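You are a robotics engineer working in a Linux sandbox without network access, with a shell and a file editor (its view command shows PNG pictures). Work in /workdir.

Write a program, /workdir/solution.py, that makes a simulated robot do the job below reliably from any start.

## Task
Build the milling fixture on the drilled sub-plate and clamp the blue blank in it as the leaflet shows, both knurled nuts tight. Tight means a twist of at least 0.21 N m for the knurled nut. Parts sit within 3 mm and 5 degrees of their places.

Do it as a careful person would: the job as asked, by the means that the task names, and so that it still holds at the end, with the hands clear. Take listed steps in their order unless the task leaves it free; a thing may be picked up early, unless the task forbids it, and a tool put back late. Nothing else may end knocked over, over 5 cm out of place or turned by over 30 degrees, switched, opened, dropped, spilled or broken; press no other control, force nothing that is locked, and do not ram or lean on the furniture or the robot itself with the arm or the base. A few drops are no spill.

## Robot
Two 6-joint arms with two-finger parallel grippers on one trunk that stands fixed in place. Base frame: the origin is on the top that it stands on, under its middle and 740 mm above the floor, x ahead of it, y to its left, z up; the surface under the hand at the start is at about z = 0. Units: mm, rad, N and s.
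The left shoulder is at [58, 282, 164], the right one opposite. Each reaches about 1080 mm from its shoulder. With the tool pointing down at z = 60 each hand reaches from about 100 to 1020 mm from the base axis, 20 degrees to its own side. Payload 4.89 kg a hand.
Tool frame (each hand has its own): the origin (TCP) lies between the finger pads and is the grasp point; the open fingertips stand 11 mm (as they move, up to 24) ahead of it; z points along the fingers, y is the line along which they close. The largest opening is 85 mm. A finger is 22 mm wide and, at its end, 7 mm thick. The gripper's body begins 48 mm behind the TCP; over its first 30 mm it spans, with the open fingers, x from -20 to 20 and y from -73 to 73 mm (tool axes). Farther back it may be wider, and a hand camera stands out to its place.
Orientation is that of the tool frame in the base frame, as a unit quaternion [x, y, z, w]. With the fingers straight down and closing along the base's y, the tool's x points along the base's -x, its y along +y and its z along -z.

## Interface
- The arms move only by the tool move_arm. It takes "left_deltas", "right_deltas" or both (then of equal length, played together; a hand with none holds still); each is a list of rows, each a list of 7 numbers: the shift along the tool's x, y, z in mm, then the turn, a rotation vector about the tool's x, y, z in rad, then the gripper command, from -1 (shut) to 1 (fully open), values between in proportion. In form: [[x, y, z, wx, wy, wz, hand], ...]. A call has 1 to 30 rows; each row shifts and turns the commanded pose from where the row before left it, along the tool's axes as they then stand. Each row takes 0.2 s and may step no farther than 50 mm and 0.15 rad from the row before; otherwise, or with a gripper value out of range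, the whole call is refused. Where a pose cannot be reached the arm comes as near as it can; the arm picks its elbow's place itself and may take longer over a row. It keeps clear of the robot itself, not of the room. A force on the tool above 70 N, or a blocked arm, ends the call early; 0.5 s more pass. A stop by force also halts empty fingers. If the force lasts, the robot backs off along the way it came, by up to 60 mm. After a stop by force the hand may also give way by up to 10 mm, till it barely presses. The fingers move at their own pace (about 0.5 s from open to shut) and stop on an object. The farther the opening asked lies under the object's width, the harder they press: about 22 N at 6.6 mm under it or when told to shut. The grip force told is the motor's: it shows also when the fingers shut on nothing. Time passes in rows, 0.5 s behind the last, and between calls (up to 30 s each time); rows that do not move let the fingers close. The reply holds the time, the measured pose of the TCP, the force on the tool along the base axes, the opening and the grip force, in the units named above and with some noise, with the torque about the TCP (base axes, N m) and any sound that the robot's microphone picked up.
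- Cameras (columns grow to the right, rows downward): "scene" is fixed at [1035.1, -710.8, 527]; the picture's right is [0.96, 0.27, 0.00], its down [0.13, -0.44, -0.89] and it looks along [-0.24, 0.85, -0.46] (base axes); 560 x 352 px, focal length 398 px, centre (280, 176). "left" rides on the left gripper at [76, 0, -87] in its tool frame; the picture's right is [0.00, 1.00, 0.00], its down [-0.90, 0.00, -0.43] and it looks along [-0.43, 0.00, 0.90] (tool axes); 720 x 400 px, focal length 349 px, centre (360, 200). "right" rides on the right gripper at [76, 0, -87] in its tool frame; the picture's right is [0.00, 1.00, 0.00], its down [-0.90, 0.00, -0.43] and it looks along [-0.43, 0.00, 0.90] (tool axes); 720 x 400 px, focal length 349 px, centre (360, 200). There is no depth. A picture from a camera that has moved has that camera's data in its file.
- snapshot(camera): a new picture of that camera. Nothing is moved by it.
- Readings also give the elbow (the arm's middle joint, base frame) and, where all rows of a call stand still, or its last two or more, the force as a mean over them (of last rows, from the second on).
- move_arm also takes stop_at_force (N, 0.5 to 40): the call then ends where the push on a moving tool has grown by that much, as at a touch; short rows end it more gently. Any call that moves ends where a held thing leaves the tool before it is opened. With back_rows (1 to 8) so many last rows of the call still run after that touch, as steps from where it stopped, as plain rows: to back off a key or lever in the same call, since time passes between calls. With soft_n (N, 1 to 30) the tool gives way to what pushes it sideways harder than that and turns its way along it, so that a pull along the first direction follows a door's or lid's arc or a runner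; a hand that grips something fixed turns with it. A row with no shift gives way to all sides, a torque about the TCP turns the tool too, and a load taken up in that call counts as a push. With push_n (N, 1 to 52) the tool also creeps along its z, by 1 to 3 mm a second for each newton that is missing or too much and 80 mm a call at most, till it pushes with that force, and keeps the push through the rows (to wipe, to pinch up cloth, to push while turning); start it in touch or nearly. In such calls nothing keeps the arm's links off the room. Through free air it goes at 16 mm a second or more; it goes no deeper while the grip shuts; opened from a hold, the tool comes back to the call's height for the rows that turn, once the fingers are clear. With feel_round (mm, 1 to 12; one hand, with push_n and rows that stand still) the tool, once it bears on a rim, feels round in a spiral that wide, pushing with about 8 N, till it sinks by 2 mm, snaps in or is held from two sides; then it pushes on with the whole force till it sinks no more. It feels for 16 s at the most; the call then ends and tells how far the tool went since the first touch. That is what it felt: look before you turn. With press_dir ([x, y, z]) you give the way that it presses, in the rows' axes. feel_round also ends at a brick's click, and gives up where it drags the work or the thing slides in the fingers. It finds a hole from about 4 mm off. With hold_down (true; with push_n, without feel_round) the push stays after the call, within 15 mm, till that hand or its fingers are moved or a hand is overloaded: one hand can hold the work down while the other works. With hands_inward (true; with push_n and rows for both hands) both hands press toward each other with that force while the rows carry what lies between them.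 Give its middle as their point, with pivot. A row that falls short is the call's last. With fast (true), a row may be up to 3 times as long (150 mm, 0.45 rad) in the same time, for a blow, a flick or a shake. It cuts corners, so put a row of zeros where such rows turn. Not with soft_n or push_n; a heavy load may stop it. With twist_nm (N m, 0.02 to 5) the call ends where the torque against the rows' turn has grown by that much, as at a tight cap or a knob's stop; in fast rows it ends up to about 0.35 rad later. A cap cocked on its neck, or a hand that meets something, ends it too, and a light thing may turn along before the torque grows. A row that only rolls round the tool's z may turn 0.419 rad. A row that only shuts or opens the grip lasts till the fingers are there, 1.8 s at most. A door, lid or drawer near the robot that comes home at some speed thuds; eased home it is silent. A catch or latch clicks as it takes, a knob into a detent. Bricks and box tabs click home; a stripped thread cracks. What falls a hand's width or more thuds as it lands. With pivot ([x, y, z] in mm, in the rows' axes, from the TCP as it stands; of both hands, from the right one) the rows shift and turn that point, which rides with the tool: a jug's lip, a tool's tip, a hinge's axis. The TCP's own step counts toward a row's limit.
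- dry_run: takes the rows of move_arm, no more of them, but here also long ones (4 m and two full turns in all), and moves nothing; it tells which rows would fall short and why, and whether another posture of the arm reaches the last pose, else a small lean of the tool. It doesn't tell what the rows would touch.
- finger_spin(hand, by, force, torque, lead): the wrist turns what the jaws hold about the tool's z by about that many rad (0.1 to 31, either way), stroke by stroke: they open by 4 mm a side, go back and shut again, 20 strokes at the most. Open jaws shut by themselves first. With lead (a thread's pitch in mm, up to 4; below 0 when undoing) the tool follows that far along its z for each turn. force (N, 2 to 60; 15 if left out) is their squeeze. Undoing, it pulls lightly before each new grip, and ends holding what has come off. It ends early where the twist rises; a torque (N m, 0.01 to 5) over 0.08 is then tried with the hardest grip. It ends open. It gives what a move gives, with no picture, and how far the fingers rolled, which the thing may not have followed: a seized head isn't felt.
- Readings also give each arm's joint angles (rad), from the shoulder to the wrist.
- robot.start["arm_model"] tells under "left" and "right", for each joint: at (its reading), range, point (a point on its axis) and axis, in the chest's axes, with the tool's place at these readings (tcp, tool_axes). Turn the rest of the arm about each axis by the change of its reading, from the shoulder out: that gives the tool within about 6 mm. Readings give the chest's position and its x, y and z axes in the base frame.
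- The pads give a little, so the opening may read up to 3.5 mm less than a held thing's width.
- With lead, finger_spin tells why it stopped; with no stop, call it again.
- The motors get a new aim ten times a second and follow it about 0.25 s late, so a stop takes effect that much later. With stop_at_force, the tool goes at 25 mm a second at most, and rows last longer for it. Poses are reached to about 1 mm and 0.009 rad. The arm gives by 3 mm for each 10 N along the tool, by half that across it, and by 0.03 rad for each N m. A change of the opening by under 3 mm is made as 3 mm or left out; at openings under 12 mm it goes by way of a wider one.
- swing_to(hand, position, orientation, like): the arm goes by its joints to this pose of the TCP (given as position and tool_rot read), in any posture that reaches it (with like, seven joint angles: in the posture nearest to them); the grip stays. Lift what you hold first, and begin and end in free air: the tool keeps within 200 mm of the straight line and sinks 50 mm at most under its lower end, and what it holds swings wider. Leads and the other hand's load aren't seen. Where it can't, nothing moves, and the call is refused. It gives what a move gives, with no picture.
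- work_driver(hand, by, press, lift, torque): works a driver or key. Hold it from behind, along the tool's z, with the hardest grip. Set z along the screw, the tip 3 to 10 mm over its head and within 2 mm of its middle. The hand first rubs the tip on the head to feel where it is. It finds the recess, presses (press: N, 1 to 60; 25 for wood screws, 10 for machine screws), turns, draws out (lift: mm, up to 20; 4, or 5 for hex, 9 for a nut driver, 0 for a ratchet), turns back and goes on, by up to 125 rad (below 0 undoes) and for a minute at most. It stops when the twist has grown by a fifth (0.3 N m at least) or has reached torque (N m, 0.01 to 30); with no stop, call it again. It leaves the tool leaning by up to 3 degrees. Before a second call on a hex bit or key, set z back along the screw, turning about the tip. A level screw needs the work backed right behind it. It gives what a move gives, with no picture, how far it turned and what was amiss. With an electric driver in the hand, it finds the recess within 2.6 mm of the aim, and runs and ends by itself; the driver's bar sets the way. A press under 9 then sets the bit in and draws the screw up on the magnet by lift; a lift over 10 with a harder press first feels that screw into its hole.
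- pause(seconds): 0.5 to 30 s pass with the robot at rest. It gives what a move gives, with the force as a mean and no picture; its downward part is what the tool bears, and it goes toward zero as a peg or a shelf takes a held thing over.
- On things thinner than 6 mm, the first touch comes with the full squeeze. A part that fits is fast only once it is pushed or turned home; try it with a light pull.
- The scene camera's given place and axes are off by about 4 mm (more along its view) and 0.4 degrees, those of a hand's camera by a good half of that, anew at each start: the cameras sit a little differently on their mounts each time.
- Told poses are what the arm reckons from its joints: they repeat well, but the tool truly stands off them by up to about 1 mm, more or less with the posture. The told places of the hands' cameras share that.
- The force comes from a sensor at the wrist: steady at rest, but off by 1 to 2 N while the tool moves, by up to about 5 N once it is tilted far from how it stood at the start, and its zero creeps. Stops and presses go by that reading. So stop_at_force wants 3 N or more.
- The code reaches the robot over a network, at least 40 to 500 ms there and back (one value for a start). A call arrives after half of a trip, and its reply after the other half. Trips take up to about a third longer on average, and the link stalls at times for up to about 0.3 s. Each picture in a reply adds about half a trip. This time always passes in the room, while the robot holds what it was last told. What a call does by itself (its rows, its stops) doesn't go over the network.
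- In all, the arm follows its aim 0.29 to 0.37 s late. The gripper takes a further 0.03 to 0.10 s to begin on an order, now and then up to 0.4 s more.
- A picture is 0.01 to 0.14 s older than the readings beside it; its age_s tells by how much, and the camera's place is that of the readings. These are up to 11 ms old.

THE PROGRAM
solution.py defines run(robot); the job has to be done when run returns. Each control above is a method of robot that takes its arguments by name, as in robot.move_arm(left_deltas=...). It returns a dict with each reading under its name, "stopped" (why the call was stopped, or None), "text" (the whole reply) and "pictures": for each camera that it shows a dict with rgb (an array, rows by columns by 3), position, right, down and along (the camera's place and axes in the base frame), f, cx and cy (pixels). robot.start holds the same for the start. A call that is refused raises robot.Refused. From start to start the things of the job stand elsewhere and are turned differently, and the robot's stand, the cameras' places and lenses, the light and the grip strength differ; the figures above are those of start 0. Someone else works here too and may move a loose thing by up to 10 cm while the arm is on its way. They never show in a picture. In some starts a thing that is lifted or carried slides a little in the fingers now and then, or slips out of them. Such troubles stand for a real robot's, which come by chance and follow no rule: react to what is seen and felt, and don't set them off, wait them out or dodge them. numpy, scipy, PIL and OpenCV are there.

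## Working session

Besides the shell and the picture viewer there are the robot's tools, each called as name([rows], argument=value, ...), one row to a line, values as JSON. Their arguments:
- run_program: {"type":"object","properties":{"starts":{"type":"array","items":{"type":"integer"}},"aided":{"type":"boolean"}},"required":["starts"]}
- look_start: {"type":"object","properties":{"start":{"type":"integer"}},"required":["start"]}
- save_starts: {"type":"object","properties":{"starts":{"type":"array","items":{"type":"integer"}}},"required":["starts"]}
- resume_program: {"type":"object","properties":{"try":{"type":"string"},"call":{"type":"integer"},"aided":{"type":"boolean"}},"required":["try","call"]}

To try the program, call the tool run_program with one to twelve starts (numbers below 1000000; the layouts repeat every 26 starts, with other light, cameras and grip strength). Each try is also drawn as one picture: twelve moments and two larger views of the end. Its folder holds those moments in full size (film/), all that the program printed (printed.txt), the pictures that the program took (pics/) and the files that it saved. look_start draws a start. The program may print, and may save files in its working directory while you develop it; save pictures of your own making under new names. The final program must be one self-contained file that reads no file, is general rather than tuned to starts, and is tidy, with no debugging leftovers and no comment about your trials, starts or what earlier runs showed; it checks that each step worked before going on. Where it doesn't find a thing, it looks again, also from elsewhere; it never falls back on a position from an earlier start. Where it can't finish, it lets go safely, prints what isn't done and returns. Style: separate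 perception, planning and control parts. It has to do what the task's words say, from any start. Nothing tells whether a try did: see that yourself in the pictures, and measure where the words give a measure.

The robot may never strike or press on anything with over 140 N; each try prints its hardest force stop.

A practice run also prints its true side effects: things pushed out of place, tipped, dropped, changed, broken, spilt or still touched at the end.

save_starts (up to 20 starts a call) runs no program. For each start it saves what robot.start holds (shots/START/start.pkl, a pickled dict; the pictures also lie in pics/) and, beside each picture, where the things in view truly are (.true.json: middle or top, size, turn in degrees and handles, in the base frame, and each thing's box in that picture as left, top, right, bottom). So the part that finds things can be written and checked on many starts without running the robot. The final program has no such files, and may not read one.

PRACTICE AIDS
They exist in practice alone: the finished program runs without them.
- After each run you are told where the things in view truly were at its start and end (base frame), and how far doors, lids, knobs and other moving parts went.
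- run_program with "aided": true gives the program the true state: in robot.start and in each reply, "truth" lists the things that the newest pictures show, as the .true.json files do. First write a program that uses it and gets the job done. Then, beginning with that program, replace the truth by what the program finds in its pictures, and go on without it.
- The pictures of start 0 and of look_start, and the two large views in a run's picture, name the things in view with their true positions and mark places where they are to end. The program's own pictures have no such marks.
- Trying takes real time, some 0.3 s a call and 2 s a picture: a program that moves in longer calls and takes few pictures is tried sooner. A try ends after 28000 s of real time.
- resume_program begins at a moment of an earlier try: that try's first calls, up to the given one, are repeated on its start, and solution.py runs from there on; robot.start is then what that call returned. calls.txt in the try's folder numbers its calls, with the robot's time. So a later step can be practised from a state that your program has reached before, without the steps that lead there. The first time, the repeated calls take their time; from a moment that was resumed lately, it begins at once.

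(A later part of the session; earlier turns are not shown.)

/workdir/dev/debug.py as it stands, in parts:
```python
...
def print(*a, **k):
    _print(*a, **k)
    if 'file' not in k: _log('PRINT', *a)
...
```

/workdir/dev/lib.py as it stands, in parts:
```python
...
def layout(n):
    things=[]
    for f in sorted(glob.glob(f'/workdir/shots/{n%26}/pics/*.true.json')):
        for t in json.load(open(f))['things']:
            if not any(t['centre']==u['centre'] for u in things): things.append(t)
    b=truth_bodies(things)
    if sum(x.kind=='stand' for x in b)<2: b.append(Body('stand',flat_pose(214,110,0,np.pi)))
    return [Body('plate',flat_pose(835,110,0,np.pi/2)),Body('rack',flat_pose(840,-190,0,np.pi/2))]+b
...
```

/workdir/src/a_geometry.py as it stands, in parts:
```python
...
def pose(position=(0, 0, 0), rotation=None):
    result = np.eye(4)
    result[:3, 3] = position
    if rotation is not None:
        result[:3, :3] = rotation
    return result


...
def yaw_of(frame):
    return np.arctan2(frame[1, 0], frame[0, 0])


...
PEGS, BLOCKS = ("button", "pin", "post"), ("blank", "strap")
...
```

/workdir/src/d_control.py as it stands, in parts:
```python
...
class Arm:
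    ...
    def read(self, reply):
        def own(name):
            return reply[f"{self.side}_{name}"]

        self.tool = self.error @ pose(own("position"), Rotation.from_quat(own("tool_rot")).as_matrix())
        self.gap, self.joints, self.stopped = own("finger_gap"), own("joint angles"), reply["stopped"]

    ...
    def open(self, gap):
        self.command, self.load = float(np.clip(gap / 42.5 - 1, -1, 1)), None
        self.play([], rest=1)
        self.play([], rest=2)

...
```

```bash
cd /workdir && sed -n 1,300p src/b_perception.py
```

```text
# ======================================================================================
# Perception
# ======================================================================================

class View:
    """One picture, with its camera's pose (x right, y down, z along) and the hand that took it."""

    def __init__(self, picture, mount_error=np.eye(4), tool=None, gap=85.0, palette=None, arm_error=np.eye(4)):
        axes = np.stack([picture["right"], picture["down"], picture["along"]], 1)
        self.told = arm_error @ pose(picture["position"], Rotation.from_matrix(axes).as_matrix())
        self.camera = self.told @ mount_error
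        self.f, self.centre = picture["f"], np.array([picture["cx"], picture["cy"]]) - 0.5
        self.rgb = cv2.GaussianBlur(picture["rgb"].astype(np.float32), (0, 0), 0.7)
        self.size = np.array(self.rgb.shape[1::-1])
        self.tool, self.gap, self.palette = tool, gap, palette

    @property
    def eye(self):
        return self.camera[:3, 3]

    def pixels(self, local):
        """Pixels of points given in the camera's frame."""
        return self.centre + self.f * local[..., :2] / np.maximum(local[..., 2:], 1.0)

    def project(self, points):
        return self.pixels(apply(inverse(self.camera), points))

    def on_level(self, pixels, z):
        """Where the rays through these pixels meet a level plane."""
        flat = (np.asarray(pixels, float) - self.centre) / self.f
        rays = np.concatenate([flat, np.ones_like(flat[..., :1])], -1) @ self.camera[:3, :3].T
        return self.eye + rays * ((z - self.eye[2]) / np.minimum(rays[..., 2:], -1e-3))

    def sample(self, pixels, image=None):
        pixels = pixels.astype(np.float32)
        return cv2.remap(self.rgb if image is None else image, pixels[..., 0], pixels[..., 1],
                         cv2.INTER_LINEAR, borderMode=cv2.BORDER_REPLICATE)

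    def hand_mask(self, margin=1.0):
        """The pixels that the fingers cover."""
        mask = np.zeros(self.rgb.shape[:2], np.uint8)
        if self.tool is not None:
            spheres = finger_spheres(self.gap)
            local = apply(inverse(self.camera) @ self.tool, spheres[:, :3])
            radii = self.f * (spheres[:, 3] + margin) * np.linalg.norm(local, axis=1) / local[:, 2] ** 2
            for (u, v), radius, depth in zip(self.pixels(local), radii, local[:, 2]):
                if depth > 20:
                    cv2.circle(mask, (round(u), round(v)), round(radius), 1, -1)
        return mask > 0

    def shows(self, points, blockers=()):
        """Which points lie in the picture with neither a finger nor a body before them."""
        pixels = self.project(points)
        clear = np.all((pixels > 3) & (pixels < self.size - 4), axis=1)
        if self.tool is not None:
            spheres = finger_spheres(self.gap)
            centres = apply(self.tool, spheres[:, :3]) - self.eye
            length = np.linalg.norm(points - self.eye, axis=1, keepdims=True)
            along = np.clip(((points - self.eye) / length) @ centres.T, 0, length)
            reach = ((points - self.eye) / length) @ centres.T
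            square = (centres ** 2).sum(1) - 2 * along * reach + along ** 2
            clear &= np.all(square > (spheres[:, 3] + 1.3) ** 2, axis=1)
        for body in blockers:
            back = inverse(body.pose)
            lifted = points + 3.0 * unit(self.eye - points)
            clear &= ~body.shape.hides(apply(back, self.eye), apply(back, lifted), 0.4)
        return clear & (points[:, 2] > -3)

    def visible_edges(self, shape, frame, blockers):
        edges = shape.outline(apply(inverse(frame), self.eye))
        return edges[self.shows(apply(frame, edges[:, :3]), blockers)] if len(edges) else edges

    def edge_pixels(self, edges, to_camera):
        """Pixels of edge points, and the edges' normals in the picture."""
        pixels = self.pixels(apply(to_camera, edges[:, :3]))
        tangents = unit(self.pixels(apply(to_camera, edges[:, :3] + 0.2 * edges[:, 3:])) - pixels)
        return pixels, tangents[:, ::-1] * (1, -1)

    def contrast(self, pixels, normals):
        """How strongly the colour changes along the normals, relative to the brightness there."""
        before, after = self.sample(pixels - 0.8 * normals), self.sample(pixels + 0.8 * normals)
        return np.linalg.norm(after - before, axis=-1) / ((after + before).mean(-1) / 2 + 45)

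    @cached_property
    def edge_maps(self):
        """For each of some directions, how surely each pixel lies on an edge with that normal."""
        right, down = (cv2.Sobel(self.rgb, -1, *order, scale=0.2) for order in ((1, 0), (0, 1)))
        brightness = self.rgb.mean(2) + 45
        return np.array([edge_support(np.linalg.norm(right * np.cos(a) + down * np.sin(a), axis=2) / brightness)
                         for a in np.arange(12) * np.pi / 12], np.float32)

    def agreement(self, edges, frame, shifts):
        """For each shift (base axes), the share of the pieces of an outline that lie on edges."""
        edges = edges[::1 + len(edges) // 120]
        _, normals = self.edge_pixels(edges, inverse(self.camera) @ frame)
        ways = np.round(np.arctan2(normals[:, 1], normals[:, 0]) * 12 / np.pi).astype(int) % 12
        local = apply(inverse(self.camera) @ frame, edges[:, :3])[None] + (shifts @ self.camera[:3, :3])[:, None]
        pixels = np.clip(np.round(self.pixels(local)), 0, self.size - 1).astype(int)
        return self.edge_maps[ways, pixels[..., 1], pixels[..., 0]].mean(1)


EDGE_CONTRAST = 0.10


def edge_support(contrast):
    return contrast ** 2 / (contrast ** 2 + EDGE_CONTRAST ** 2)


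def nearest_edges(view, pixels, normals, reach):
    """Offset of the best edge within reach along each normal, and how sure that edge is."""
    offsets = np.arange(-reach - 0.5, reach + 0.6, 0.5)
    contrast = view.contrast(pixels[:, None] + offsets[None, :, None] * normals[:, None], normals[:, None])
    left, middle, right = contrast[:, :-2], contrast[:, 1:-1], contrast[:, 2:]
    merit = np.sqrt(middle) * ((middle >= left) & (middle > right)) * np.exp(-(offsets[1:-1] / reach) ** 2)
    rows, best = np.arange(len(pixels)), merit.argmax(1)
    left, middle, right = left[rows, best], middle[rows, best], right[rows, best]
    fine = 0.25 * (right - left) / np.maximum(2 * middle - left - right, 1e-6)
    return offsets[1:-1][best] + np.clip(fine, -0.5, 0.5), edge_support(middle) * (merit[rows, best] > 0)


def fit_edges(views, edges, to_camera, spread, reaches=(4, 3, 2, 2, 1.5)):
    """Fits parameters, zero at first, so that each view's edges lie on edges of its picture.

    to_camera(parameters, view) places the edges before the camera; spread is the parameters'
    standard deviation before the fit. Returns the parameters and the share of edges matched.
    """
    spread = np.asarray(spread, float)
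    values, quality = np.zeros(len(spread)), 0.0
    pairs = [(view, part) for view, part in zip(views, edges) if len(part)]
    for reach in reaches if pairs else ():
        slopes, offsets, weights = [], [], []
        for view, part in pairs:
            pixels, normals = view.edge_pixels(part, to_camera(values, view))
            offset, weight = nearest_edges(view, pixels, normals, reach)
            moved = [view.pixels(apply(to_camera(values + nudge, view), part[:, :3]))
                     for nudge in np.diag(spread * 0.01)]
            slopes.append(np.stack([((m - pixels) * normals).sum(1) * 100 for m in moved], 1))
            offsets.append(offset)
            weights.append(weight)
        slope, offset, weight = np.vstack(slopes), np.concatenate(offsets), np.concatenate(weights)
        step = np.zeros(len(spread))
        for _ in range(5):
            trust = weight / (1 + ((offset - slope @ step) / (0.35 * reach)) ** 2)
            step = np.linalg.solve((slope.T * trust) @ slope + np.eye(len(spread)),
                                   (slope.T * trust) @ offset - values / spread)
        values = values + step * spread
        quality = float(np.mean(weight * np.exp(-0.5 * ((offset - slope @ step) / 0.8) ** 2)))
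    return values, quality


def nudged(frame, values, axes=np.eye(3), about=None):
    """The pose shifted by values[:3] and turned by values[3:], both along the given axes."""
    about = frame[:3, 3] if about is None else about
    rotation = turn(axes @ values[3:])
    return pose(about + axes @ values[:3] + rotation @ (frame[:3, 3] - about), rotation @ frame[:3, :3])


def best_shift(view, shape, frame, blockers, shifts):
    """The shift (of those given, base axes) that brings a shape's outline best onto edges."""
    edges = view.visible_edges(shape, frame, blockers)
    if len(edges) < 12:
        return frame, 0.0
    scores = view.agreement(edges, frame, shifts)
    return shifted(frame, shifts[scores.argmax()]), float(scores.max())


def grid(span, step, a=(1, 0, 0), b=(0, 1, 0)):
    ticks = np.arange(-round(span / step), round(span / step) + 1) * step
    return (ticks[:, None, None] * np.array(a) + ticks[None, :, None] * np.array(b)).reshape(-1, 3)


def refine(views, shape, frame, blockers, spread, axes=np.eye(3), about=None, reaches=(4, 3, 2, 2, 1.5)):
    """Fits a pose to the pictures; spread holds the uncertainty of its three shifts and turns."""
    edges = [view.visible_edges(shape, frame, blockers) for view in views]
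    if sum(map(len, edges)) < 12:
        return frame, 0.0
    values, quality = fit_edges(views, edges, lambda v, view: inverse(view.camera) @ nudged(frame, v, axes, about),
                                np.maximum(spread, 1e-6), reaches)
    return nudged(frame, values, axes, about), quality


def locate(view, kind, frame, blockers, span=5.0, yaw_span=0.0):
    """Finds a resting part close to where it is expected. Returns its pose and the fit's quality."""
    shape = SHAPES[kind]
    step = max(0.7, np.linalg.norm(frame[:3, 3] - view.eye) / view.f * 1.3)
    yaws = np.linspace(-yaw_span, yaw_span, 1 + 2 * int(yaw_span / deg(2)))
    tries = [best_shift(view, shape, nudged(frame, np.array([0, 0, 0, 0, 0, yaw])), blockers, grid(span, step))
             for yaw in yaws]
    frame = max(tries, key=lambda found: found[1])[0]
    return refine([view], shape, frame, blockers, (3, 3, 0.1, 0, 0, 0.05 if yaw_span else 0), reaches=(2.5, 2, 1.5))


def dark_spots(view):
    """Pixels of small round spots that are much darker than what surrounds them."""
    grey = view.rgb.mean(2)
    around = cv2.morphologyEx(grey, cv2.MORPH_CLOSE, np.ones((25, 25), np.uint8))
    count, _, stats, centres = cv2.connectedComponentsWithStats((grey < 0.62 * around).astype(np.uint8))
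    width, height, area = stats[1:, 2], stats[1:, 3], stats[1:, 4]
    keep = (area > 12) & (area < 500) & (area > 0.55 * width * height) & (np.abs(np.log(width / height)) < 0.6)
    return centres[1:][keep]


def find_plate(view):
    """The sub-plate's pose from its pattern of holes, or None."""
    pattern = np.array(BUTTON_HOLES + PIN_HOLES + POST_HOLES + SCREWS) @ (1, 1j)
    spots = view.on_level(dark_spots(view), PLATE_TOP)[:, :2] @ (1, 1j)
    best, most = None, 7.0
    for i, j in itertools.permutations(range(len(spots)), 2):
        for m, n in ((3, 6), (4, 5), (0, 4), (5, 6), (7, 10), (8, 9)):
            factor = (spots[j] - spots[i]) / (pattern[n] - pattern[m])
            if abs(abs(factor) - 1) < 0.035:
                origin = spots[i] - factor * pattern[m]
                miss = np.abs(origin + factor * pattern[:, None] - spots).min(1)
                matched = np.exp(-(miss / 4) ** 2).sum()
                if matched > most:
                    best, most = flat_pose(origin.real, origin.imag, 0, np.angle(factor)), matched
    return best


def calibrate(views, plate, blockers):
    """Finds how a hand's camera truly sits on its mount, from several views of the sub-plate.

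    Returns that error as a pose in the camera's frame, the plate's pose and the fit's quality.
    """
    shape, spread = SHAPES["plate"], np.array([2.5] * 3 + [0.005] * 3 + [4, 4, 0.05, 1e-4, 1e-4, 0.02])
    points, pixels = [], []
    for view in views:
        seen = locate(view, "plate", plate, blockers, span=9, yaw_span=deg(2))[0]
        seen = refine([view], shape, seen, blockers, (3, 3, 3, 0.005, 0.005, 0.01), reaches=(4, 4, 3, 2, 1.5))[0]
        points.append(view.visible_edges(shape, seen, blockers))
        pixels.append(view.project(apply(seen, points[-1][:, :3])))

    def to_camera(values, view):
        return inverse(view.told @ nudged(np.eye(4), values[:6])) @ nudged(plate, values[6:])

    def misfit(scaled):
        errors = [view.pixels(apply(to_camera(scaled * spread, view), edges[:, :3])) - wanted
                  for view, edges, wanted in zip(views, points, pixels)]
        return np.concatenate([error.ravel() * 0.3 for error in errors] + [scaled])

    rough = least_squares(misfit, np.zeros(12)).x * spread
    fine, quality = fit_edges(views, points, lambda v, view: to_camera(rough + v, view), spread / 2, (2, 1.5, 1.5))
    return nudged(np.eye(4), (rough + fine)[:6]), nudged(plate, (rough + fine)[6:]), quality


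def hue(rgb):
    """Red and blue against green, which shade hardly changes."""
    logs = np.log(rgb + 10.0)
    return logs[..., ::2] - logs[..., 1:2]


@dataclass
class Palette:
    """The hues of the table and of bare metal, as one camera sees them."""
    table: np.ndarray
    metal: np.ndarray

    @classmethod
    def around(cls, view, plate):
        points = grid(220, 10)
        inside = (abs(points[:, 0]) < 150) & (abs(points[:, 1]) < 55)
        beside = (abs(points[:, 1]) > 85) & (abs(points[:, 1]) < 130)
        samples = [apply(plate, points[beside]), apply(plate, points[inside] + PLATE_TOP * UP)]
        return cls(*(np.median(hue(view.sample(view.project(p[view.shows(p)])[None])[0]), axis=0) for p in samples))

    def classes(self, view):
        """Masks of the pixels that are grey or warm, blue, and red."""
        hues = hue(cv2.GaussianBlur(view.rgb, (0, 0), 0.8))
        way = self.metal - self.table
        greyness = (hues - self.table) @ way / (way @ way)
        red = hues[..., 0] - self.metal[0] > 0.45
        return greyness > 0.55, (hues[..., 1] - self.table[1] > 0.2) & (greyness < 0.3), red


def footprint(view, bodies, grow=3, solids=slice(None)):
    """The pixels that these bodies cover."""
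    mask = np.zeros(view.rgb.shape[:2], np.uint8)
    for body in bodies:
        for solid in body.shape.solids[solids]:
            local = apply(inverse(view.camera) @ body.pose, solid.corners)
            if local[:, 2].min() > 10:
                cv2.fillConvexPoly(mask, cv2.convexHull(view.pixels(local).clip(-2e4, 2e4).astype(np.int32)), 1)
    return cv2.dilate(mask, np.ones((2 * grow + 1,) * 2, np.uint8)) > 0


def blobs(view, mask, level):
    """The mask's patches as rectangles on a level: pose (x along the longer side), length, width."""
    mask = cv2.morphologyEx((mask & ~view.hand_mask(2.0)).astype(np.uint8), cv2.MORPH_OPEN, np.ones((3, 3), np.uint8))
    for contour in cv2.findContours(mask, cv2.RETR_EXTERNAL, cv2.CHAIN_APPROX_SIMPLE)[0]:
        if cv2.contourArea(contour) > 25:
            centre, sides, angle = cv2.minAreaRect(view.on_level(contour[:, 0], level)[:, :2].astype(np.float32))
            yield flat_pose(*centre, 0, deg(angle + 90 * (sides[1] > sides[0]))), max(sides), min(sides)


GOOD_FIT = 0.45


def find_loose(view, fixed):
```

```bash
cd /workdir && sed -n 300,565p src/b_perception.py
```

```text
def find_loose(view, fixed):
    """The blank, straps, washers and nuts that lie on the table, as (quality, Body)."""
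    grey, blue, _ = view.palette.classes(view)
    free = ~footprint(view, fixed)
    guesses = [[("blank", frame)] for frame, length, width in blobs(view, blue & free, 12)
               if 100 < length < 190 and 35 < width < 95]
    for frame, length, width in blobs(view, grey & free, 10):
        if 62 < length < 115 and 16 < width < 50:
            guesses.append([("strap", frame), ("strap", frame @ flat_pose(0, 0, 0, np.pi))])
        elif 15 < length < 55 and width > 12:
            guesses.append([("washer", frame), ("nut", frame)])
    found = []
    for options in guesses:
        fits = [(kind, *locate(view, kind, frame, fixed, *SEARCH[kind])) for kind, frame in options]
        kind, frame, quality = max(fits, key=lambda fit: fit[2])
        if quality > GOOD_FIT:
            found.append((quality, Body(kind, frame)))
    return found


SEARCH = {"blank": (16, deg(8)), "strap": (12, deg(8)), "washer": (7, 0), "nut": (12, 0)}


def find_rack(view):
    """The red rack that holds the pegs, or None."""
    for frame, length, width in blobs(view, view.palette.classes(view)[2], RACK_TOP / 2):
        if 150 < length < 230 and 70 < width < 130:
            frame, quality = locate(view, "rack", frame, [], 14, deg(4))
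            if quality > GOOD_FIT:
                return Body("rack", frame)
    return None


def find_pegs(view, rack, counts):
    """The pegs that stand in the rack; the more intricate kinds claim their places first."""
    holes = [rack.pose @ pose((*at, RACK_TOP)) for at in RACK_HOLES]
    found = []
    for kind in ("post", "pin", "button"):
        fits = sorted((locate(view, kind, hole, [rack], 4.0) for hole in holes), key=lambda fit: -fit[1])
        wanted = len(found) + counts[kind]
        for frame, quality in fits:
            if len(found) < wanted and quality > GOOD_FIT and all(apart(frame, b.pose) > 25 for b in found):
                found.append(Body(kind, frame))
    return found


def accounted_for(view, bodies):
    """The pixels in which the fingers and the known bodies explain any edge."""
    flat = [body for body in bodies if body.kind in ("plate", "rack", "blank")]
    mask = view.hand_mask(2.5)
    for body in bodies:
        before = [other for other in flat if other is not body and other.middle[2] > body.middle[2] + 10]
        own = footprint(view, [body], 2, slice(body in flat, None)).astype(np.uint8)
        edges = view.visible_edges(body.shape, body.pose, before) if body in flat else ()
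        if len(edges):
            ends = [view.project(apply(body.pose, edges[:, :3] + half * edges[:, 3:])) for half in (-0.6, 0.6)]
            cv2.polylines(own, np.round(np.stack(ends, 1)).astype(np.int32), False, 1, 5)
            for rim in (apply(body.pose, mark[:, :3]) for mark in body.shape.marks):
                if view.shows(rim, before).all():
                    cv2.fillConvexPoly(own, np.round(view.project(rim)).astype(np.int32), 1)
        if body not in flat and not view.shows(apply(body.pose, body.shape.skin), before).any():
            continue
        mask |= own > 0
    return mask


def find_strays(view, bodies):
    """Points where something small shows that is not a known body, the most distinct first."""
    grey, blue, _ = view.palette.classes(view)
    known, covered = accounted_for(view, bodies), footprint(view, bodies, 2)
    edges = (view.edge_maps.max(0) > 0.7) & ~known
    mask = cv2.morphologyEx(((edges & covered) | ((grey | blue) & ~covered & ~known)).astype(np.uint8),
                            cv2.MORPH_CLOSE, cv2.getStructuringElement(cv2.MORPH_ELLIPSE, (11, 11)))
    found = []
    for contour in cv2.findContours(mask, cv2.RETR_LIST, cv2.CHAIN_APPROX_SIMPLE)[0]:
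        if cv2.contourArea(contour, True) >= 0 or contour.min() < 1 or np.any(contour > view.size - 2):
            continue
        patch = cv2.drawContours(np.zeros_like(mask), [contour], 0, 1, -1)
        bulk = cv2.moments(cv2.distanceTransform(patch, cv2.DIST_L2, 3) ** 2)
        centre = np.array([bulk["m10"], bulk["m01"]]) / bulk["m00"]
        ray = np.array([view.on_level(centre, z) for z in np.arange(110.0, 7.0, -2.0)])
        landed = np.min([body.distance(ray) for body in bodies], axis=0) < 8
        point = ray[landed.argmax() if landed.any() else -1]
        scale, sides = np.linalg.norm(point - view.eye) / view.f, cv2.minAreaRect(contour)[1]
        if min(sides) * scale > 6 and 11 < max(sides) * scale < 190:
            found.append((edges[patch > 0].sum() * scale ** 2, point))
    return [point for weight, point in sorted(found, key=lambda item: -item[0]) if weight > 25]


@cache
def attitudes(kind):
    """Rotations that cover the ways in which a dropped part may come to lie."""
    if kind not in BLOCKS:
        return [turn((0, 0, yaw)) @ turn((0, tilt, 0)) for tilt in deg(np.arange(0, 181, 15))
                for yaw in np.linspace(0, 2 * np.pi, 1 + int(36 * np.sin(tilt)), endpoint=False)]
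    rolls, yaws = ((0, 25, -25, 90), np.arange(0, 180, 4)) if kind == "blank" else (
        (0, 25, -25, 90, -90, 155, -155, 180), np.arange(0, 360, 6))
    tilts = list(itertools.product((0, 20, -20, 42, -42), rolls)) + [(-90, 0)]
    return [Rotation.from_euler("ZYX", (yaw, *tilt), degrees=True).as_matrix() for yaw in yaws for tilt in tilts]


def identify(views, kind, point, bodies, guesses=()):
    """Fits a part that lies near a point, in any attitude, to views from several sides.

    Guesses are poses that are tried in any case. Returns the pose and the fit's quality.
    """
    shape, sharp, coarse = SHAPES[kind], [], []
    for view in views:
        known = accounted_for(view, bodies)
        sharp.append((view, (view.edge_maps.max(0) > 0.7) & ~known))
        coarse.append(copy(view))
        coarse[-1].edge_maps = np.array([cv2.GaussianBlur(layer, (0, 0), 1.2)
                                         for layer in np.where(known, np.float32(0.2), view.edge_maps)])
    near = [body for body in bodies if body.distance(point[None])[0] < 2 * shape.radius + 80]

    def agreement(frame, shifts, some_views):
        return sum(view.agreement(shape.outline(apply(inverse(frame), view.eye)), frame, shifts) for view in some_views)

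    def rests(frames):
        gap = support_gap(shape, frames, near)
        return np.exp(-(np.minimum(gap, 0) / 5) ** 2) * (0.7 + 0.3 * np.exp(-(np.maximum(gap, 0) / 5) ** 2))

    def sideways(frame):
        shifts = grid(16 + 0.2 * shape.radius, 1.6)
        scores = agreement(frame, shifts, coarse[:1])
        return shifted(frame, shifts[scores.argmax()]), scores.max()

    def in_depth(frame):
        ray = views[0].eye - apply(frame, shape.middle)
        shifts = (np.arange(3.0, 112.0, 1.5) - apply(frame, shape.middle)[2])[:, None] * ray / ray[2]
        scores = agreement(frame, shifts, coarse)
        best = np.argsort(-scores)[:8]
        scores = scores[best] * rests([shifted(frame, shift) for shift in shifts[best]])
        return shifted(frame, shifts[best[scores.argmax()]]), scores.max()

    def judged(frame):
        part = Body(kind, frame)
        return frame, rests([frame])[0] * np.mean([explains(view, novel, part, near) for view, novel in sharp])

    def polished(frame):
        for reaches in ((5, 4, 3), (3, 2, 2, 1.5)):
            spread = (3, 3, 3, 0.12, 0.12, 0.12 * (kind in BLOCKS))
            frame = refine(views, shape, frame, near, spread, frame[:3, :3], apply(frame, shape.middle), reaches)[0]
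        return judged(frame)

    def settled(frame):
        frame = lowered(shape, squared(kind, frame), near)
        spread = (3, 3, 0, 0, 0, 0.1 * (kind in BLOCKS or not is_upright(frame)))
        frame, quality = judged(refine(views, shape, frame, near, spread, about=apply(frame, shape.middle))[0])
        return frame, 1.15 * quality

    fits = [(pose(point - rotation @ shape.middle, rotation), 0.0) for rotation in attitudes(kind)]
    for stage, count in ((sideways, None), (in_depth, 250), (polished, 30)):
        fits = sorted((stage(frame) for frame, _ in fits[:count]), key=lambda fit: -fit[1])
    fits[1:] = map(settled, [*guesses, *(frame for frame, _ in fits[:8])])
    frame, quality = max(fits, key=lambda fit: fit[1])
    return standard(kind, frame), quality


def explains(view, novel, part, bodies):
    """How well a part's outline lies on edges, and how few of the novel edges it leaves beside it."""
    outline = part.shape.outline(apply(inverse(part.pose), view.eye))
    edges = view.visible_edges(part.shape, part.pose, bodies)
    if len(edges) < 12:
        return 0.2
    offset, weight = nearest_edges(view, *view.edge_pixels(edges, inverse(view.camera) @ part.pose), 1.5)
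    matched = (weight * np.exp(-0.5 * (offset / 0.8) ** 2)).sum() + 0.3 * (len(outline) - len(edges))
    covered = (novel & footprint(view, [part], 2)).sum() / (1.0 + (novel & footprint(view, [part], 10)).sum())
    return matched / len(outline) * covered


def turned_in_place(kind, frame, rotation):
    """The part turned about its middle to a new attitude."""
    middle = SHAPES[kind].middle
    return pose(apply(frame, middle) - rotation @ middle, rotation)


def standard(kind, frame):
    """Of the poses in which a part looks the same, the one with its z and then its x uppermost."""
    if kind in ("blank", "washer") and frame[2, 2] < 0:
        frame = turned_in_place(kind, frame, frame[:3, :3] @ turn((np.pi, 0, 0)))
    if kind not in BLOCKS and not is_upright(frame):
        frame = frame @ flat_pose(0, 0, 0, np.arctan2(frame[2, 1], frame[2, 0]))
    return frame


def squared(kind, frame):
    """The part set square to the table if it nearly is."""
    frame = standard(kind, frame)
    axis = frame[:3, np.abs(frame[2, :3]).argmax()]
    if abs(axis[2]) < np.cos(deg(14)):
        return frame
    return turned_in_place(kind, frame, align(axis * np.sign(axis[2]), UP) @ frame[:3, :3])


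def lowered(shape, frame, bodies):
    """The part moved up or down a little, to where it bears on something."""
    frames = [raised(frame, height) for height in np.arange(6.0, -5.0, -0.25)]
    sunk = support_gap(shape, frames, bodies) < -0.2
    return frames[sunk.argmax() - 1] if sunk.any() and not sunk[0] else frame


def stand_quality(view, frame):
    """How well a leaflet stand's lines lie on edges, be they faint; the weaker lines count most."""
    shares = []
    for line in STAND_LINES:
        edges = segment(*line, 8.0)
        edges = edges[view.shows(apply(frame, edges[:, :3]), [Body("stand", frame)])]
        if len(edges) > 5:
            pixels, normals = view.edge_pixels(edges, inverse(view.camera) @ frame)
            spots = pixels[None] + np.arange(-1.5, 1.6, 0.5)[:, None, None] * normals
            change = np.linalg.norm(np.median(view.sample(spots + normals) - view.sample(spots - normals), axis=1), axis=1)
            steady = edge_support(2.5 * change.max() / (view.sample(spots).mean() + 45))
            shares.append(min(steady, edge_support(2.5 * view.contrast(spots, normals[None]).max(0)).mean()))
    return float(np.mean(sorted(shares)[:3])) if len(shares) >= 4 else 0.0


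def refit_stand(view, frame):
    for _ in range(2):
        frame = refine([view], SHAPES["stand"], frame, [], (8, 8, 0.05, 0, 0, 0.03), reaches=(5, 4, 3, 2))[0]
    return frame, stand_quality(view, frame)


def find_stand(view, others):
    """The leaflet stand that the view shows best, fitted from one of its long level edges, or None."""
    grey = np.clip(view.rgb.mean(2), 0, 255).astype(np.uint8)
    segments = cv2.createLineSegmentDetector().detect(grey)[0]
    segments = np.zeros((0, 2, 2)) if segments is None else segments.reshape(-1, 2, 2)
    segments = segments[np.argsort(-np.linalg.norm(segments[:, 0] - segments[:, 1], axis=1))[:30]]
    shape, guesses = SHAPES["stand"], []
    for ends, edge in itertools.product(segments, (STAND_TOP, STAND_FOOT, STAND_HEEL)):
        a, b = view.on_level(ends, edge[2])
        spare = STAND_SIDE[1] + 15 - np.linalg.norm(b - a) / 2
        for quarter in (-1, 1) if 0 < spare < 185 else ():
            yaw = np.arctan2(b[1] - a[1], b[0] - a[0]) + quarter * np.pi / 2
            slides = np.linspace(-spare, spare, 101)[:, None] * unit(b - a)
            guesses.append(best_shift(view, shape, flat_pose(*(a + b) / 2, yaw) @ pose(-edge), [], slides))
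    plausible = [frame for frame, _ in sorted(guesses, key=lambda guess: -guess[1])
                 if view.shows(apply(frame, STAND_TOP + np.outer((-0.8, 0.8), STAND_SIDE))).all()
                 and all(other.distance(apply(frame, shape.skin)).min() > 5 for other in others)]
    fits = [refit_stand(view, frame) for frame in plausible[:12]]
    frame, quality = max(fits, key=lambda fit: fit[1], default=(None, 0.0))
    return Body("stand", frame) if quality > GOOD_FIT else None


def find_held(view, load):
    """Where a held part sits in the tool frame, even if it has slid down, and the fit's quality.

    One view does not tell depth, so a small offset is laid to the grasp and a large one to a slide.
    """
    axes, grasp = view.tool[:3, :3], view.tool @ load.pose
    pads = apply(view.tool, (0, 0, fingertip(view.gap) - 6))
    spread = (1.0, 0.4, 0.3, 0.002, 0.0004 * load.shape.radius, 0.004)

    def fitted(slide):
        guess = raised(grasp, -slide)
        frame, quality = refine([view], load.shape, guess, [], spread, axes, pads, (8, 5, 4, 3, 2, 1.5))
        offset = (apply(frame @ inverse(guess), pads) - pads) @ axes[:, 0]
        doubt = 0.16 + 0.06 * offset ** 2 if slide else 0.025 * offset ** 2
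        return quality - doubt, frame, quality

    slides = (0, 3, 4.5, 6, 8, 10, 12, 14) if load.kind in BLOCKS or unit(view.eye - pads)[2] < 0.9 else (0,)
    _, frame, quality = max(map(fitted, slides), key=lambda fit: fit[0])
    return inverse(view.tool) @ frame, quality
```

```bash
cd /workdir && cat dev/sim.py dev/chaos.py dev/debug.py dev/lg dev/ev; ls runs | tail -30
```

```text
exec(open('/workdir/dev/lib.py').read())
from types import SimpleNamespace as NS
ST=pickle.load(open('/workdir/shots/0/start.pkl','rb'))
def ln(v,f): t=f@v.grip; return f"{np.degrees(np.arccos(min(1,-t[2,2])))*np.sign(-t[2,0]):.0f}"
def fm(v): return f"{v.option.arm.side[0]} c{v.cost:.1f} w{v.width:.0f} {ln(v,v.start)}>{ln(v,v.goal)} {v.goal[:3,3].round().astype(int).tolist()}t{np.degrees(np.arccos(v.goal[2,2].clip(-1,1))):.0f}{' S%d'%len(v.option.slides) if v.option.slides else ''}"
def fake(n,rng=None,noise=0):
    j=Job.__new__(Job); B=layout(n)
    if rng is not None:
        off=flat_pose(*rng.normal(0,noise,2),0,0)
        for b in B: b.pose=off@b.pose
    j.left,j.right=(NS(side=s,reach=Reach(ST,s)) for s in ('left','right'))
    j.plate,j.rack=B[:2]; j.stands={b:b.pose for b in B if b.kind=='stand'}; j.loose=[b for b in B[2:] if b.kind!='stand']; j.placed=[]; j.steps=list(STEPS); j.shunned=[]; j.latest=None
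    j.holes=[b.pose for b in j.loose if b.kind in PEGS]+[j.plate.pose@p for k,p in STEPS if k in PEGS]
    return j
def route_ok(j,part,m):
    r=m.option.arm.reach; obs=m.option.obstacles; load=Body(part.kind,inverse(m.grip))
    a=raised(m.start@m.grip,clearing_height(part.kind,m.start,obs)); b=raised(m.goal@m.grip,clearing_height(part.kind,m.goal,obs))
    return r.route(a,b,m.width,obs,load) is not None
def step(j,part=None,most=6):
    kind,place=j.steps[0]; goal=j.plate.pose@place; out=[]
    part=part or min((b for b in j.loose if b.kind==kind),key=lambda b:apart(b.pose,goal))
    for _ in range(most):
        t=time.time(); m,drag=j.plan(part,goal)
        if m is None: out.append('NONE'); break
        for s,p in m.option.slides.items(): s.pose=p
        out.append(('DRAG %d '%np.degrees(wrap(yaw_of(m.goal)-yaw_of(m.start))) if drag else '' if route_ok(j,part,m) else 'NOROUTE ')+fm(m)+f' {time.time()-t:.0f}s'); part.pose=standard(kind,m.goal)
        if sits_at(kind,part.pose,goal): break
    else: out.append('LOOP')
    part.pose=goal; j.loose.remove(part); j.placed.append(part); j.steps.pop(0)
    return kind+': '+' | '.join(out)
if __name__=='__main__' and sys.argv[0].endswith('sim.py'):
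    for n in map(int,sys.argv[1:]):
        j=fake(n); print('layout',n,dict(j.missing()))
        while j.steps: print('  ',step(j),flush=True)

# ---- DEV ONLY: own drops and false beliefs, to practise the recovery
_C = dict(rng=None, left=CHAOS_DROPS, moves=CHAOS_MOVES, cut=None)
def _rng():
    if _C['rng'] is None:
        _C['rng'] = np.random.default_rng(int(_S['job'].left.robot.start['pictures']['left']['rgb'].sum()) + CHAOS_SEED)
    return _C['rng']
_travel = Arm.travel
def _travel2(s, goal, obstacles, gap=None):
    if s.load is not None and _C['left'] > 0 and sys._getframe(1).f_code.co_name == 'line_up' and _rng().random() < CHAOS_P.get(s.load.kind, 0):
        way = s.reach.route(s.tool, goal, s.gap, obstacles, s.load)
        if way:
            poses, at = [], s.tool
            for stop in way: poses += s.reach.line(at, stop, 24.0, 0.09); at = stop
            n = int(_rng().integers(0, len(poses))); _C['left'] -= 1; poses += [poses[-1]] * 4
            _log('CHAOS drop', s.load.kind, n, len(poses) - 4)
            path = poses[:n + 2]; steps = [inverse(a) @ b for a, b in zip([s.tool, *path], path)] + [np.eye(4)] * 3
            rows = [[*map(float, st[:3, 3]), *map(float, turn_vector(st[:3, :3])), -1.0 if i < n else float((s.gap + 9) / 42.5 - 1)] for i, st in enumerate(steps)]
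            cuts = [0] + ([max(1, len(rows) - 12)] if len(rows) > 30 else []) + [len(rows)]
            for a, b in zip(cuts, cuts[1:]):
                for k in range(a, b, 30): s.order(s.robot.move_arm, **{f"{s.side}_deltas": rows[k:min(b, k + 30)]})
            s.play([], rest=1); s.play([], rest=2)
            raise Setback('CHAOS drop')
    return _travel(s, goal, obstacles, gap)
Arm.travel = _travel2
_advance = Job.advance
def _advance2(s, kind, goal):
    parts = [p for p in s.loose if p.kind == kind and p.pose[2, 3] < 1 and p is not s.latest]
    if parts and _C['moves'] > 0 and _rng().random() < CHAOS_MOVE_P:
        p = min(parts, key=lambda p: apart(p.pose, goal))
        for _ in range(50):
            a, d = _rng().uniform(0, 6.28), _rng().uniform(15, 100)
            f = nudged(p.pose, np.array([d * np.cos(a), d * np.sin(a), 0, 0, 0, _rng().normal(0, 0.3)]))
            if f[0, 3] < 1000 and support_gap(p.shape, [raised(f, 3.0)], s.bodies(p))[0] > 2.9:
                _log('CHAOS belief', _fmt(p), _fmt(f)); p.pose = f; _C['moves'] -= 1; break
    return _advance(s, kind, goal)
Job.advance = _advance2


# ---- DEV ONLY
import pickle as _pickle, time as _time, traceback as _tb, functools as _ft
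np.set_printoptions(precision=1, suppress=True, linewidth=200)
_LOG = open('log.txt', 'w'); _S = dict(n=0, t=0, call=0, truth={}, job=None)
def _log(*a): print(f"[{_S['call']} {_S['t']:.0f}]", *a, file=_LOG, flush=True)
def _fmt(v):
    if isinstance(v, np.ndarray) and v.shape == (4, 4):
        return f"{v[:3,3]}y{np.degrees(yaw_of(v)):.1f}t{np.degrees(np.arccos(np.clip(v[2,2],-1,1))):.1f}"
    if isinstance(v, Body): return v.kind + _fmt(v.pose)
    if isinstance(v, Move):
        def ln(f): t = f @ v.grip; return f"{np.degrees(np.arccos(min(1, -t[2, 2]))) * np.sign(-t[2, 0]):.0f}"
        return f"M({v.option.arm.side} c{v.cost:.1f} w{v.width:.0f} lean {ln(v.start)}>{ln(v.goal)} tip{apply(v.grip, (0, 0, fingertip(v.width)))} to {_fmt(v.goal)}{' slide%d' % len(v.option.slides) if v.option.slides else ''})"
    if isinstance(v, Arm): return v.side
    if isinstance(v, View): return f"v{getattr(v,'n','')}"
    if isinstance(v, (float, np.floating)): return f"{v:.2f}"
    if isinstance(v, (list, tuple)): return '(' + ' '.join(map(_fmt, v)) + ')' if len(v) < 10 else '(..)'
    if isinstance(v, (Job, Reach, Shape, Palette, Option)) or callable(v): return ''
    return str(v)
class _Robot:
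    def __init__(s, r): s.r = r; s.start = r.start; s.Refused = r.Refused
    def __getattr__(s, name):
        def call(**kw):
            if _S['t'] > globals().get('TIME_CAP', 2600): raise RuntimeError('DEV time cap')
            o = getattr(s.r, name)(**kw); _S['call'] += 1; _S['t'] = o.get('t', _S['t']); _S['last'] = o
            extra = [l for l in o['text'].split('\n') if l and not l.startswith(('left_', 'right_', 't:', 'chest', 'hardest')) and 'joints allow' not in l]
            opts = {k: v for k, v in kw.items() if 'deltas' not in k and k != 'press_dir'}
            if name != 'snapshot':
                side = kw.get('hand') or ('left' if 'left_deltas' in kw else 'right')
                if extra or opts: _log('     ', name, opts, o[side + '_position'], 'f', o[side + '_force'], 'tq', o[side + '_wrist_torque'], 'gap', o[side + '_finger_gap'], *[e[:150] for e in extra])
                arm = _S['job'] and getattr(_S['job'], side)
                if arm and arm.load and o.get('truth'):
                    T = pose(o[side + '_position'], Rotation.from_quat(o[side + '_tool_rot']).as_matrix())
                    c = [x for x in o['truth'] if arm.load.kind in x['name']]
                    if c:
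                        x = min(c, key=lambda x: np.linalg.norm(np.array(x['centre']) - T[:3, 3])); r = apply(inverse(T), x['centre'])
                        if _S.get('held') is arm.load and np.linalg.norm(r - _S['rel']) > 2.0: _log('SLID', arm.load.kind, 'tool', r - _S['rel'], 'base', T[:3, :3] @ (r - _S['rel']), 'tilt', x['tilt'], 'at', x['centre'])
                        _S['held'], _S['rel'] = arm.load, r
            return o
        return call
def _truth(kind, near):
    t = _S['last'].get('truth')
    if not t: return ''
    c = [x for x in t if {'strap': 'strap', 'stand': 'leaflet'}.get(kind, kind) in x['name']]
    if not c: return 'TRUTH none'
    x = min(c, key=lambda x: np.linalg.norm(np.array(x['centre']) - near))
    return f"TRUTH {x['centre']} y{x['yaw']} t{x['tilt']} z{x['foot_top_z']}"
def _wrap(owner, name, before=False, args=True):
    f = owner[name] if isinstance(owner, dict) else getattr(owner, name)
    @_ft.wraps(f)
    def g(*a, **k):
        if before: _log('>', name, *map(_fmt, a))
        t = _time.process_time()
        try: r = f(*a, **k)
        except Setback as e: _log('!!', name, e); raise
        t = _time.process_time() - t
        if not before:
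            tail = ''
            if name == 'locate': tail = _truth(a[1], r[0][:3, 3])
            if name == 'identify': tail = _fmt(a[0]) + a[1] + ' mid' + str(apply(r[0], SHAPES[a[1]].middle)) + _truth(a[1], r[0][:3, 3])
            if name == 'find_strays': tail = _fmt(a[0])
            if name == 'find_held': tail = 'world ' + _fmt(a[0].tool @ r[0]) + _truth(a[1].kind, a[0].tool[:3, 3])
            if name != 'locate' or sys._getframe(1).f_code.co_name in ('sight',):
                _log('  ', name, *(map(_fmt, a) if args else ()), '=>', _fmt(r), tail, f'{t:.1f}s' if t > 1 else '')
        return r
    if isinstance(owner, dict): owner[name] = g
    else: setattr(owner, name, g)
import sys
_look = Arm.look
def _look2(s):
    v = _look(s); _S['n'] += 1; v.n = _S['n']; o = _S['last']
    _pickle.dump(dict(pictures=o['pictures'], truth=o.get('truth'), err=s.mount_error, aerr=s.error, gap=s.gap, tool=v.tool, palette=s.palette and (s.palette.table, s.palette.metal),
                      load=s.load and (s.load.kind, s.load.pose), bodies=[(b.kind, b.pose) for b in _S['job'].bodies()]), open(f'v{v.n}.pkl', 'wb'))
    return v
Arm.look = _look2
for _n in ('locate', 'find_held', 'find_stand', 'refit_stand', 'find_plate', 'find_rack', 'find_pegs', 'find_loose', 'calibrate', 'identify', 'find_strays'):
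    if _n in globals() and _n != 'refit_stand': _wrap(globals(), _n, args=_n in ('locate', 'find_held', 'find_stand'))
for _n in ('grasp', 'put', 'drag', 'slide_once', 'screw_on', 'tighten', 'let_go', 'set_aside', 'search', 'inspect'):
    if hasattr(Job, _n): _wrap(Job, _n, before=True)
_wrap(Job, 'plan', args=False)
_init = Job.__init__
def _init2(s, r): _init(s, r); _S['job'] = s
Job.__init__ = _init2
_print = print
def print(*a, **k):
    _print(*a, **k)
    if 'file' not in k: _log('PRINT', *a)
_run = run
def run(robot):
    try: _run(_Robot(robot))
    except Exception: _log(_tb.format_exc()); print(_tb.format_exc()[-600:])
    _log('END cpu', round(_time.process_time()))
#!/bin/bash
# lg run-dir-glob [sed range]
sed -n "${2:-1,\$}p" /workdir/runs/$1/log.txt | sed 's/; the commanded pose.*//; s/stopped in row/STOP/; s/the force on the tool changed by as much as was asked//; s/(right hand)://; s/(left hand)://; s/move_arm//; s/the [a-z]* tool went since the first touch/went/; s/t0\.0//g; s/(\.\.) [0-9.]* [0-9.]*//; s/   */ /g; s/prior None//; s/stop_at_force/saf/; s/\[ */[/g; s/it sank and bears again, or is held from two sides/sank/' | cut -c1-${W:-210}
#!/bin/bash
# ev RUN : only the events round setbacks
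cd /workdir; W=400 dev/lg $1 | grep -E "CHAOS|identify|PRINT|> (drag|set_aside)|Traceback|Error|plan =>.*(t[1-9][0-9.]*[ )]| [0-9][0-9]+\.[0-9]s)" | grep -v "put CHAOS\|on CHAOS\|again: CHAOS\|None False\|no hand can" | sed 's/^\[\([0-9]*\) [0-9]*\]/\1/; s/PRINT Trying again//; s/identify => /id/; s/ z\[.*\]//; s/(v[0-9]* v[0-9]* \(v[0-9]*\))/\1 /; s/TRUTH/T/; s/\.0,/,/g; s/was stopped on its way//' | uniq -f1 | cut -c1-${W:-170}
018_start28
019_start27
019_start28
020_start26
020_start29
020_start30
020_start31
020_start32
020_start33
020_start34
020_start35
021_start53
021_start54
021_start57
021_start58
022_start26
022_start30
023_start26
024_start78
024_start79
024_start80
024_start81
024_start82
024_start83
024_start84
024_start85
024_start86
024_start87
024_start88
024_start90
```

```bash
cd /workdir && cat dev/lib.py && cat dev/show.py && ls start0/pics shots && python3 - <<'E'
exec(open('/workdir/dev/lib.py').read())
for n in (0,1,2,3):
    print(n,[(b.kind,b.pose[:2,3].round().tolist(),round(np.degrees(yaw_of(b.pose)))) for b in layout(n) if b.kind not in PEGS])
E
```

```text
import glob,pickle,json,sys,time
for _f in sorted(glob.glob('/workdir/src/*.py')): exec(compile(open(_f).read(),_f,'exec'))
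np.set_printoptions(precision=2,suppress=True,linewidth=200)
MOUNT=pose((76,0,-87),Rotation.from_matrix(np.array([[0,1,0],[-.9026,0,-.4305],[-.4305,0,.9026]]).T).as_matrix())
def getview(path,err=np.eye(4),gap=85.0):
    if path.endswith('.pkl'):
        o=pickle.load(open(path,'rb')); pic=list(o['pictures'].values())[0]
    else:
        pic=json.load(open(path[:-4]+'.json')); pic['rgb']=cv2.imread(path)[...,::-1].copy(); o={}
    v=View(pic,err,None,gap); v.tool=v.told@inverse(MOUNT); v.raw=pic['rgb']; v.truth=o.get('truth'); return v
def overlay(view,items,blockers=(),zoom=4,half=60,centre=None,gamma=0.8):
    c=view.project(apply(items[0][1],SHAPES[items[0][0]].middle)) if centre is None else np.array(centre)
    hw,hh=(half,half) if np.isscalar(half) else half
    M=np.array([[zoom,0,(hw-c[0])*zoom],[0,zoom,(hh-c[1])*zoom]],float)
    im=cv2.warpAffine(((view.raw/255.)**gamma*255).astype(np.uint8),M,(int(2*hw*zoom),int(2*hh*zoom)),flags=cv2.INTER_CUBIC)
    for k,fr in items:
        e=view.visible_edges(SHAPES[k],fr,blockers)
        for p in view.project(apply(fr,e[:,:3]))*zoom+M[:,2]: cv2.circle(im,(round(p[0]),round(p[1])),1 if zoom>=2 else 0,(255,0,255),-1)
    return im
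def sheet(ims,cols,path='/workdir/pics/m.png'):
    h=max(i.shape[0] for i in ims); w=max(i.shape[1] for i in ims); rows=-(-len(ims)//cols)
    W=np.zeros((rows*h,cols*w,3),np.uint8)
    for k,i in enumerate(ims): W[(k//cols)*h:(k//cols)*h+i.shape[0],(k%cols)*w:(k%cols)*w+i.shape[1]]=i
    cv2.imwrite(path,W[...,::-1])
KIND={'heel post':'post','locating pin':'pin','rest button':'button','milling blank':'blank','strap clamp':'strap','thick washer':'washer','knurled nut':'nut','leaflet':'stand'}
def truth_bodies(things):
    out=[]
    for t in things:
        k=KIND.get(t['name'])
        if not k: continue
        x,y,z=t['centre']; yaw=deg(t['yaw'])
        if k in PEGS: f=flat_pose(x,y,t['foot_top_z'][0]+SHANK)
        elif k=='stand': f=flat_pose(x,y,0,yaw-np.pi/2)
        elif k=='strap': f=flat_pose(x,y,t['foot_top_z'][0],yaw+np.pi)
        else: f=flat_pose(x,y,t['foot_top_z'][0],yaw)
        out.append(Body(k,f))
    return out
def layout(n):
    things=[]
    for f in sorted(glob.glob(f'/workdir/shots/{n%26}/pics/*.true.json')):
        for t in json.load(open(f))['things']:
            if not any(t['centre']==u['centre'] for u in things): things.append(t)
    b=truth_bodies(things)
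    if sum(x.kind=='stand' for x in b)<2: b.append(Body('stand',flat_pose(214,110,0,np.pi)))
    return [Body('plate',flat_pose(835,110,0,np.pi/2)),Body('rack',flat_pose(840,-190,0,np.pi/2))]+b
def rv(run,n):
    o=pickle.load(open(glob.glob(f'/workdir/runs/{run}*/v{n}.pkl')[0],'rb')); pic=list(o['pictures'].values())[0]
    v=View(pic,o['err'],o['tool'],o['gap'],None,o.get('aerr',np.eye(4))); v.raw=pic['rgb']; v.truth=o['truth']; v.bodies=[Body(*b[:2]) for b in o['bodies']]
    v.palette=o['palette'] and Palette(*o['palette']); v.load=o['load'] and Body(*o['load']); return v
def full(v,extra=(),zoom=1):
    return overlay(v,[(b.kind,b.pose) for b in list(v.bodies)+list(extra)],zoom=zoom,half=(360,200),centre=(360,200),gamma=1)
exec(open('/workdir/dev/lib.py').read())
sheet([full(rv(sys.argv[1],n)) for n in sys.argv[2:]],2)
shots:
0
1
10
12
2
3
4
5
6
7
8
9

start0/pics:
000_left.json
000_left.png
000_right.json
000_right.png
000_scene.json
000_scene.png
0 [('plate', [835.0, 110.0], 90), ('rack', [840.0, -190.0], 90), ('blank', [993.0, 107.0], 75), ('strap', [723.0, 313.0], -59), ('washer', [933.0, 344.0], 153), ('strap', [828.0, 408.0], -83), ('washer', [930.0, 389.0], 177), ('nut', [1000.0, 360.0], -153), ('nut', [953.0, 289.0], 158), ('stand', [547.0, 125.0], -7), ('stand', [214.0, 110.0], 180)]
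1 [('plate', [835.0, 110.0], 90), ('rack', [840.0, -190.0], 90), ('blank', [973.0, 156.0], 102), ('strap', [706.0, 395.0], -122), ('washer', [934.0, 335.0], 163), ('strap', [723.0, 273.0], -95), ('washer', [981.0, 397.0], 173), ('nut', [825.0, 389.0], 167), ('nut', [829.0, 442.0], -173), ('stand', [565.0, 113.0], 1), ('stand', [214.0, 110.0], 180)]
2 [('plate', [835.0, 110.0], 90), ('rack', [840.0, -190.0], 90), ('blank', [1019.0, 117.0], 89), ('strap', [611.0, 284.0], -127), ('washer', [981.0, 224.0], 170), ('strap', [816.0, 387.0], -85), ('washer', [964.0, 386.0], 155), ('nut', [942.0, 329.0], -172), ('nut', [983.0, 442.0], -144), ('stand', [550.0, -20.0], -12), ('stand', [214.0, 110.0], 180)]
3 [('plate', [835.0, 110.0], 90), ('rack', [840.0, -190.0], 90), ('blank', [1003.0, 89.0], 79), ('strap', [734.0, 387.0], -75), ('washer', [867.0, 330.0], -165), ('strap', [797.0, 420.0], -83), ('washer', [937.0, 317.0], 176), ('nut', [959.0, 250.0], -144), ('nut', [971.0, 429.0], -178), ('stand', [574.0, 6.0], -18), ('stand', [214.0, 110.0], -180)]
```

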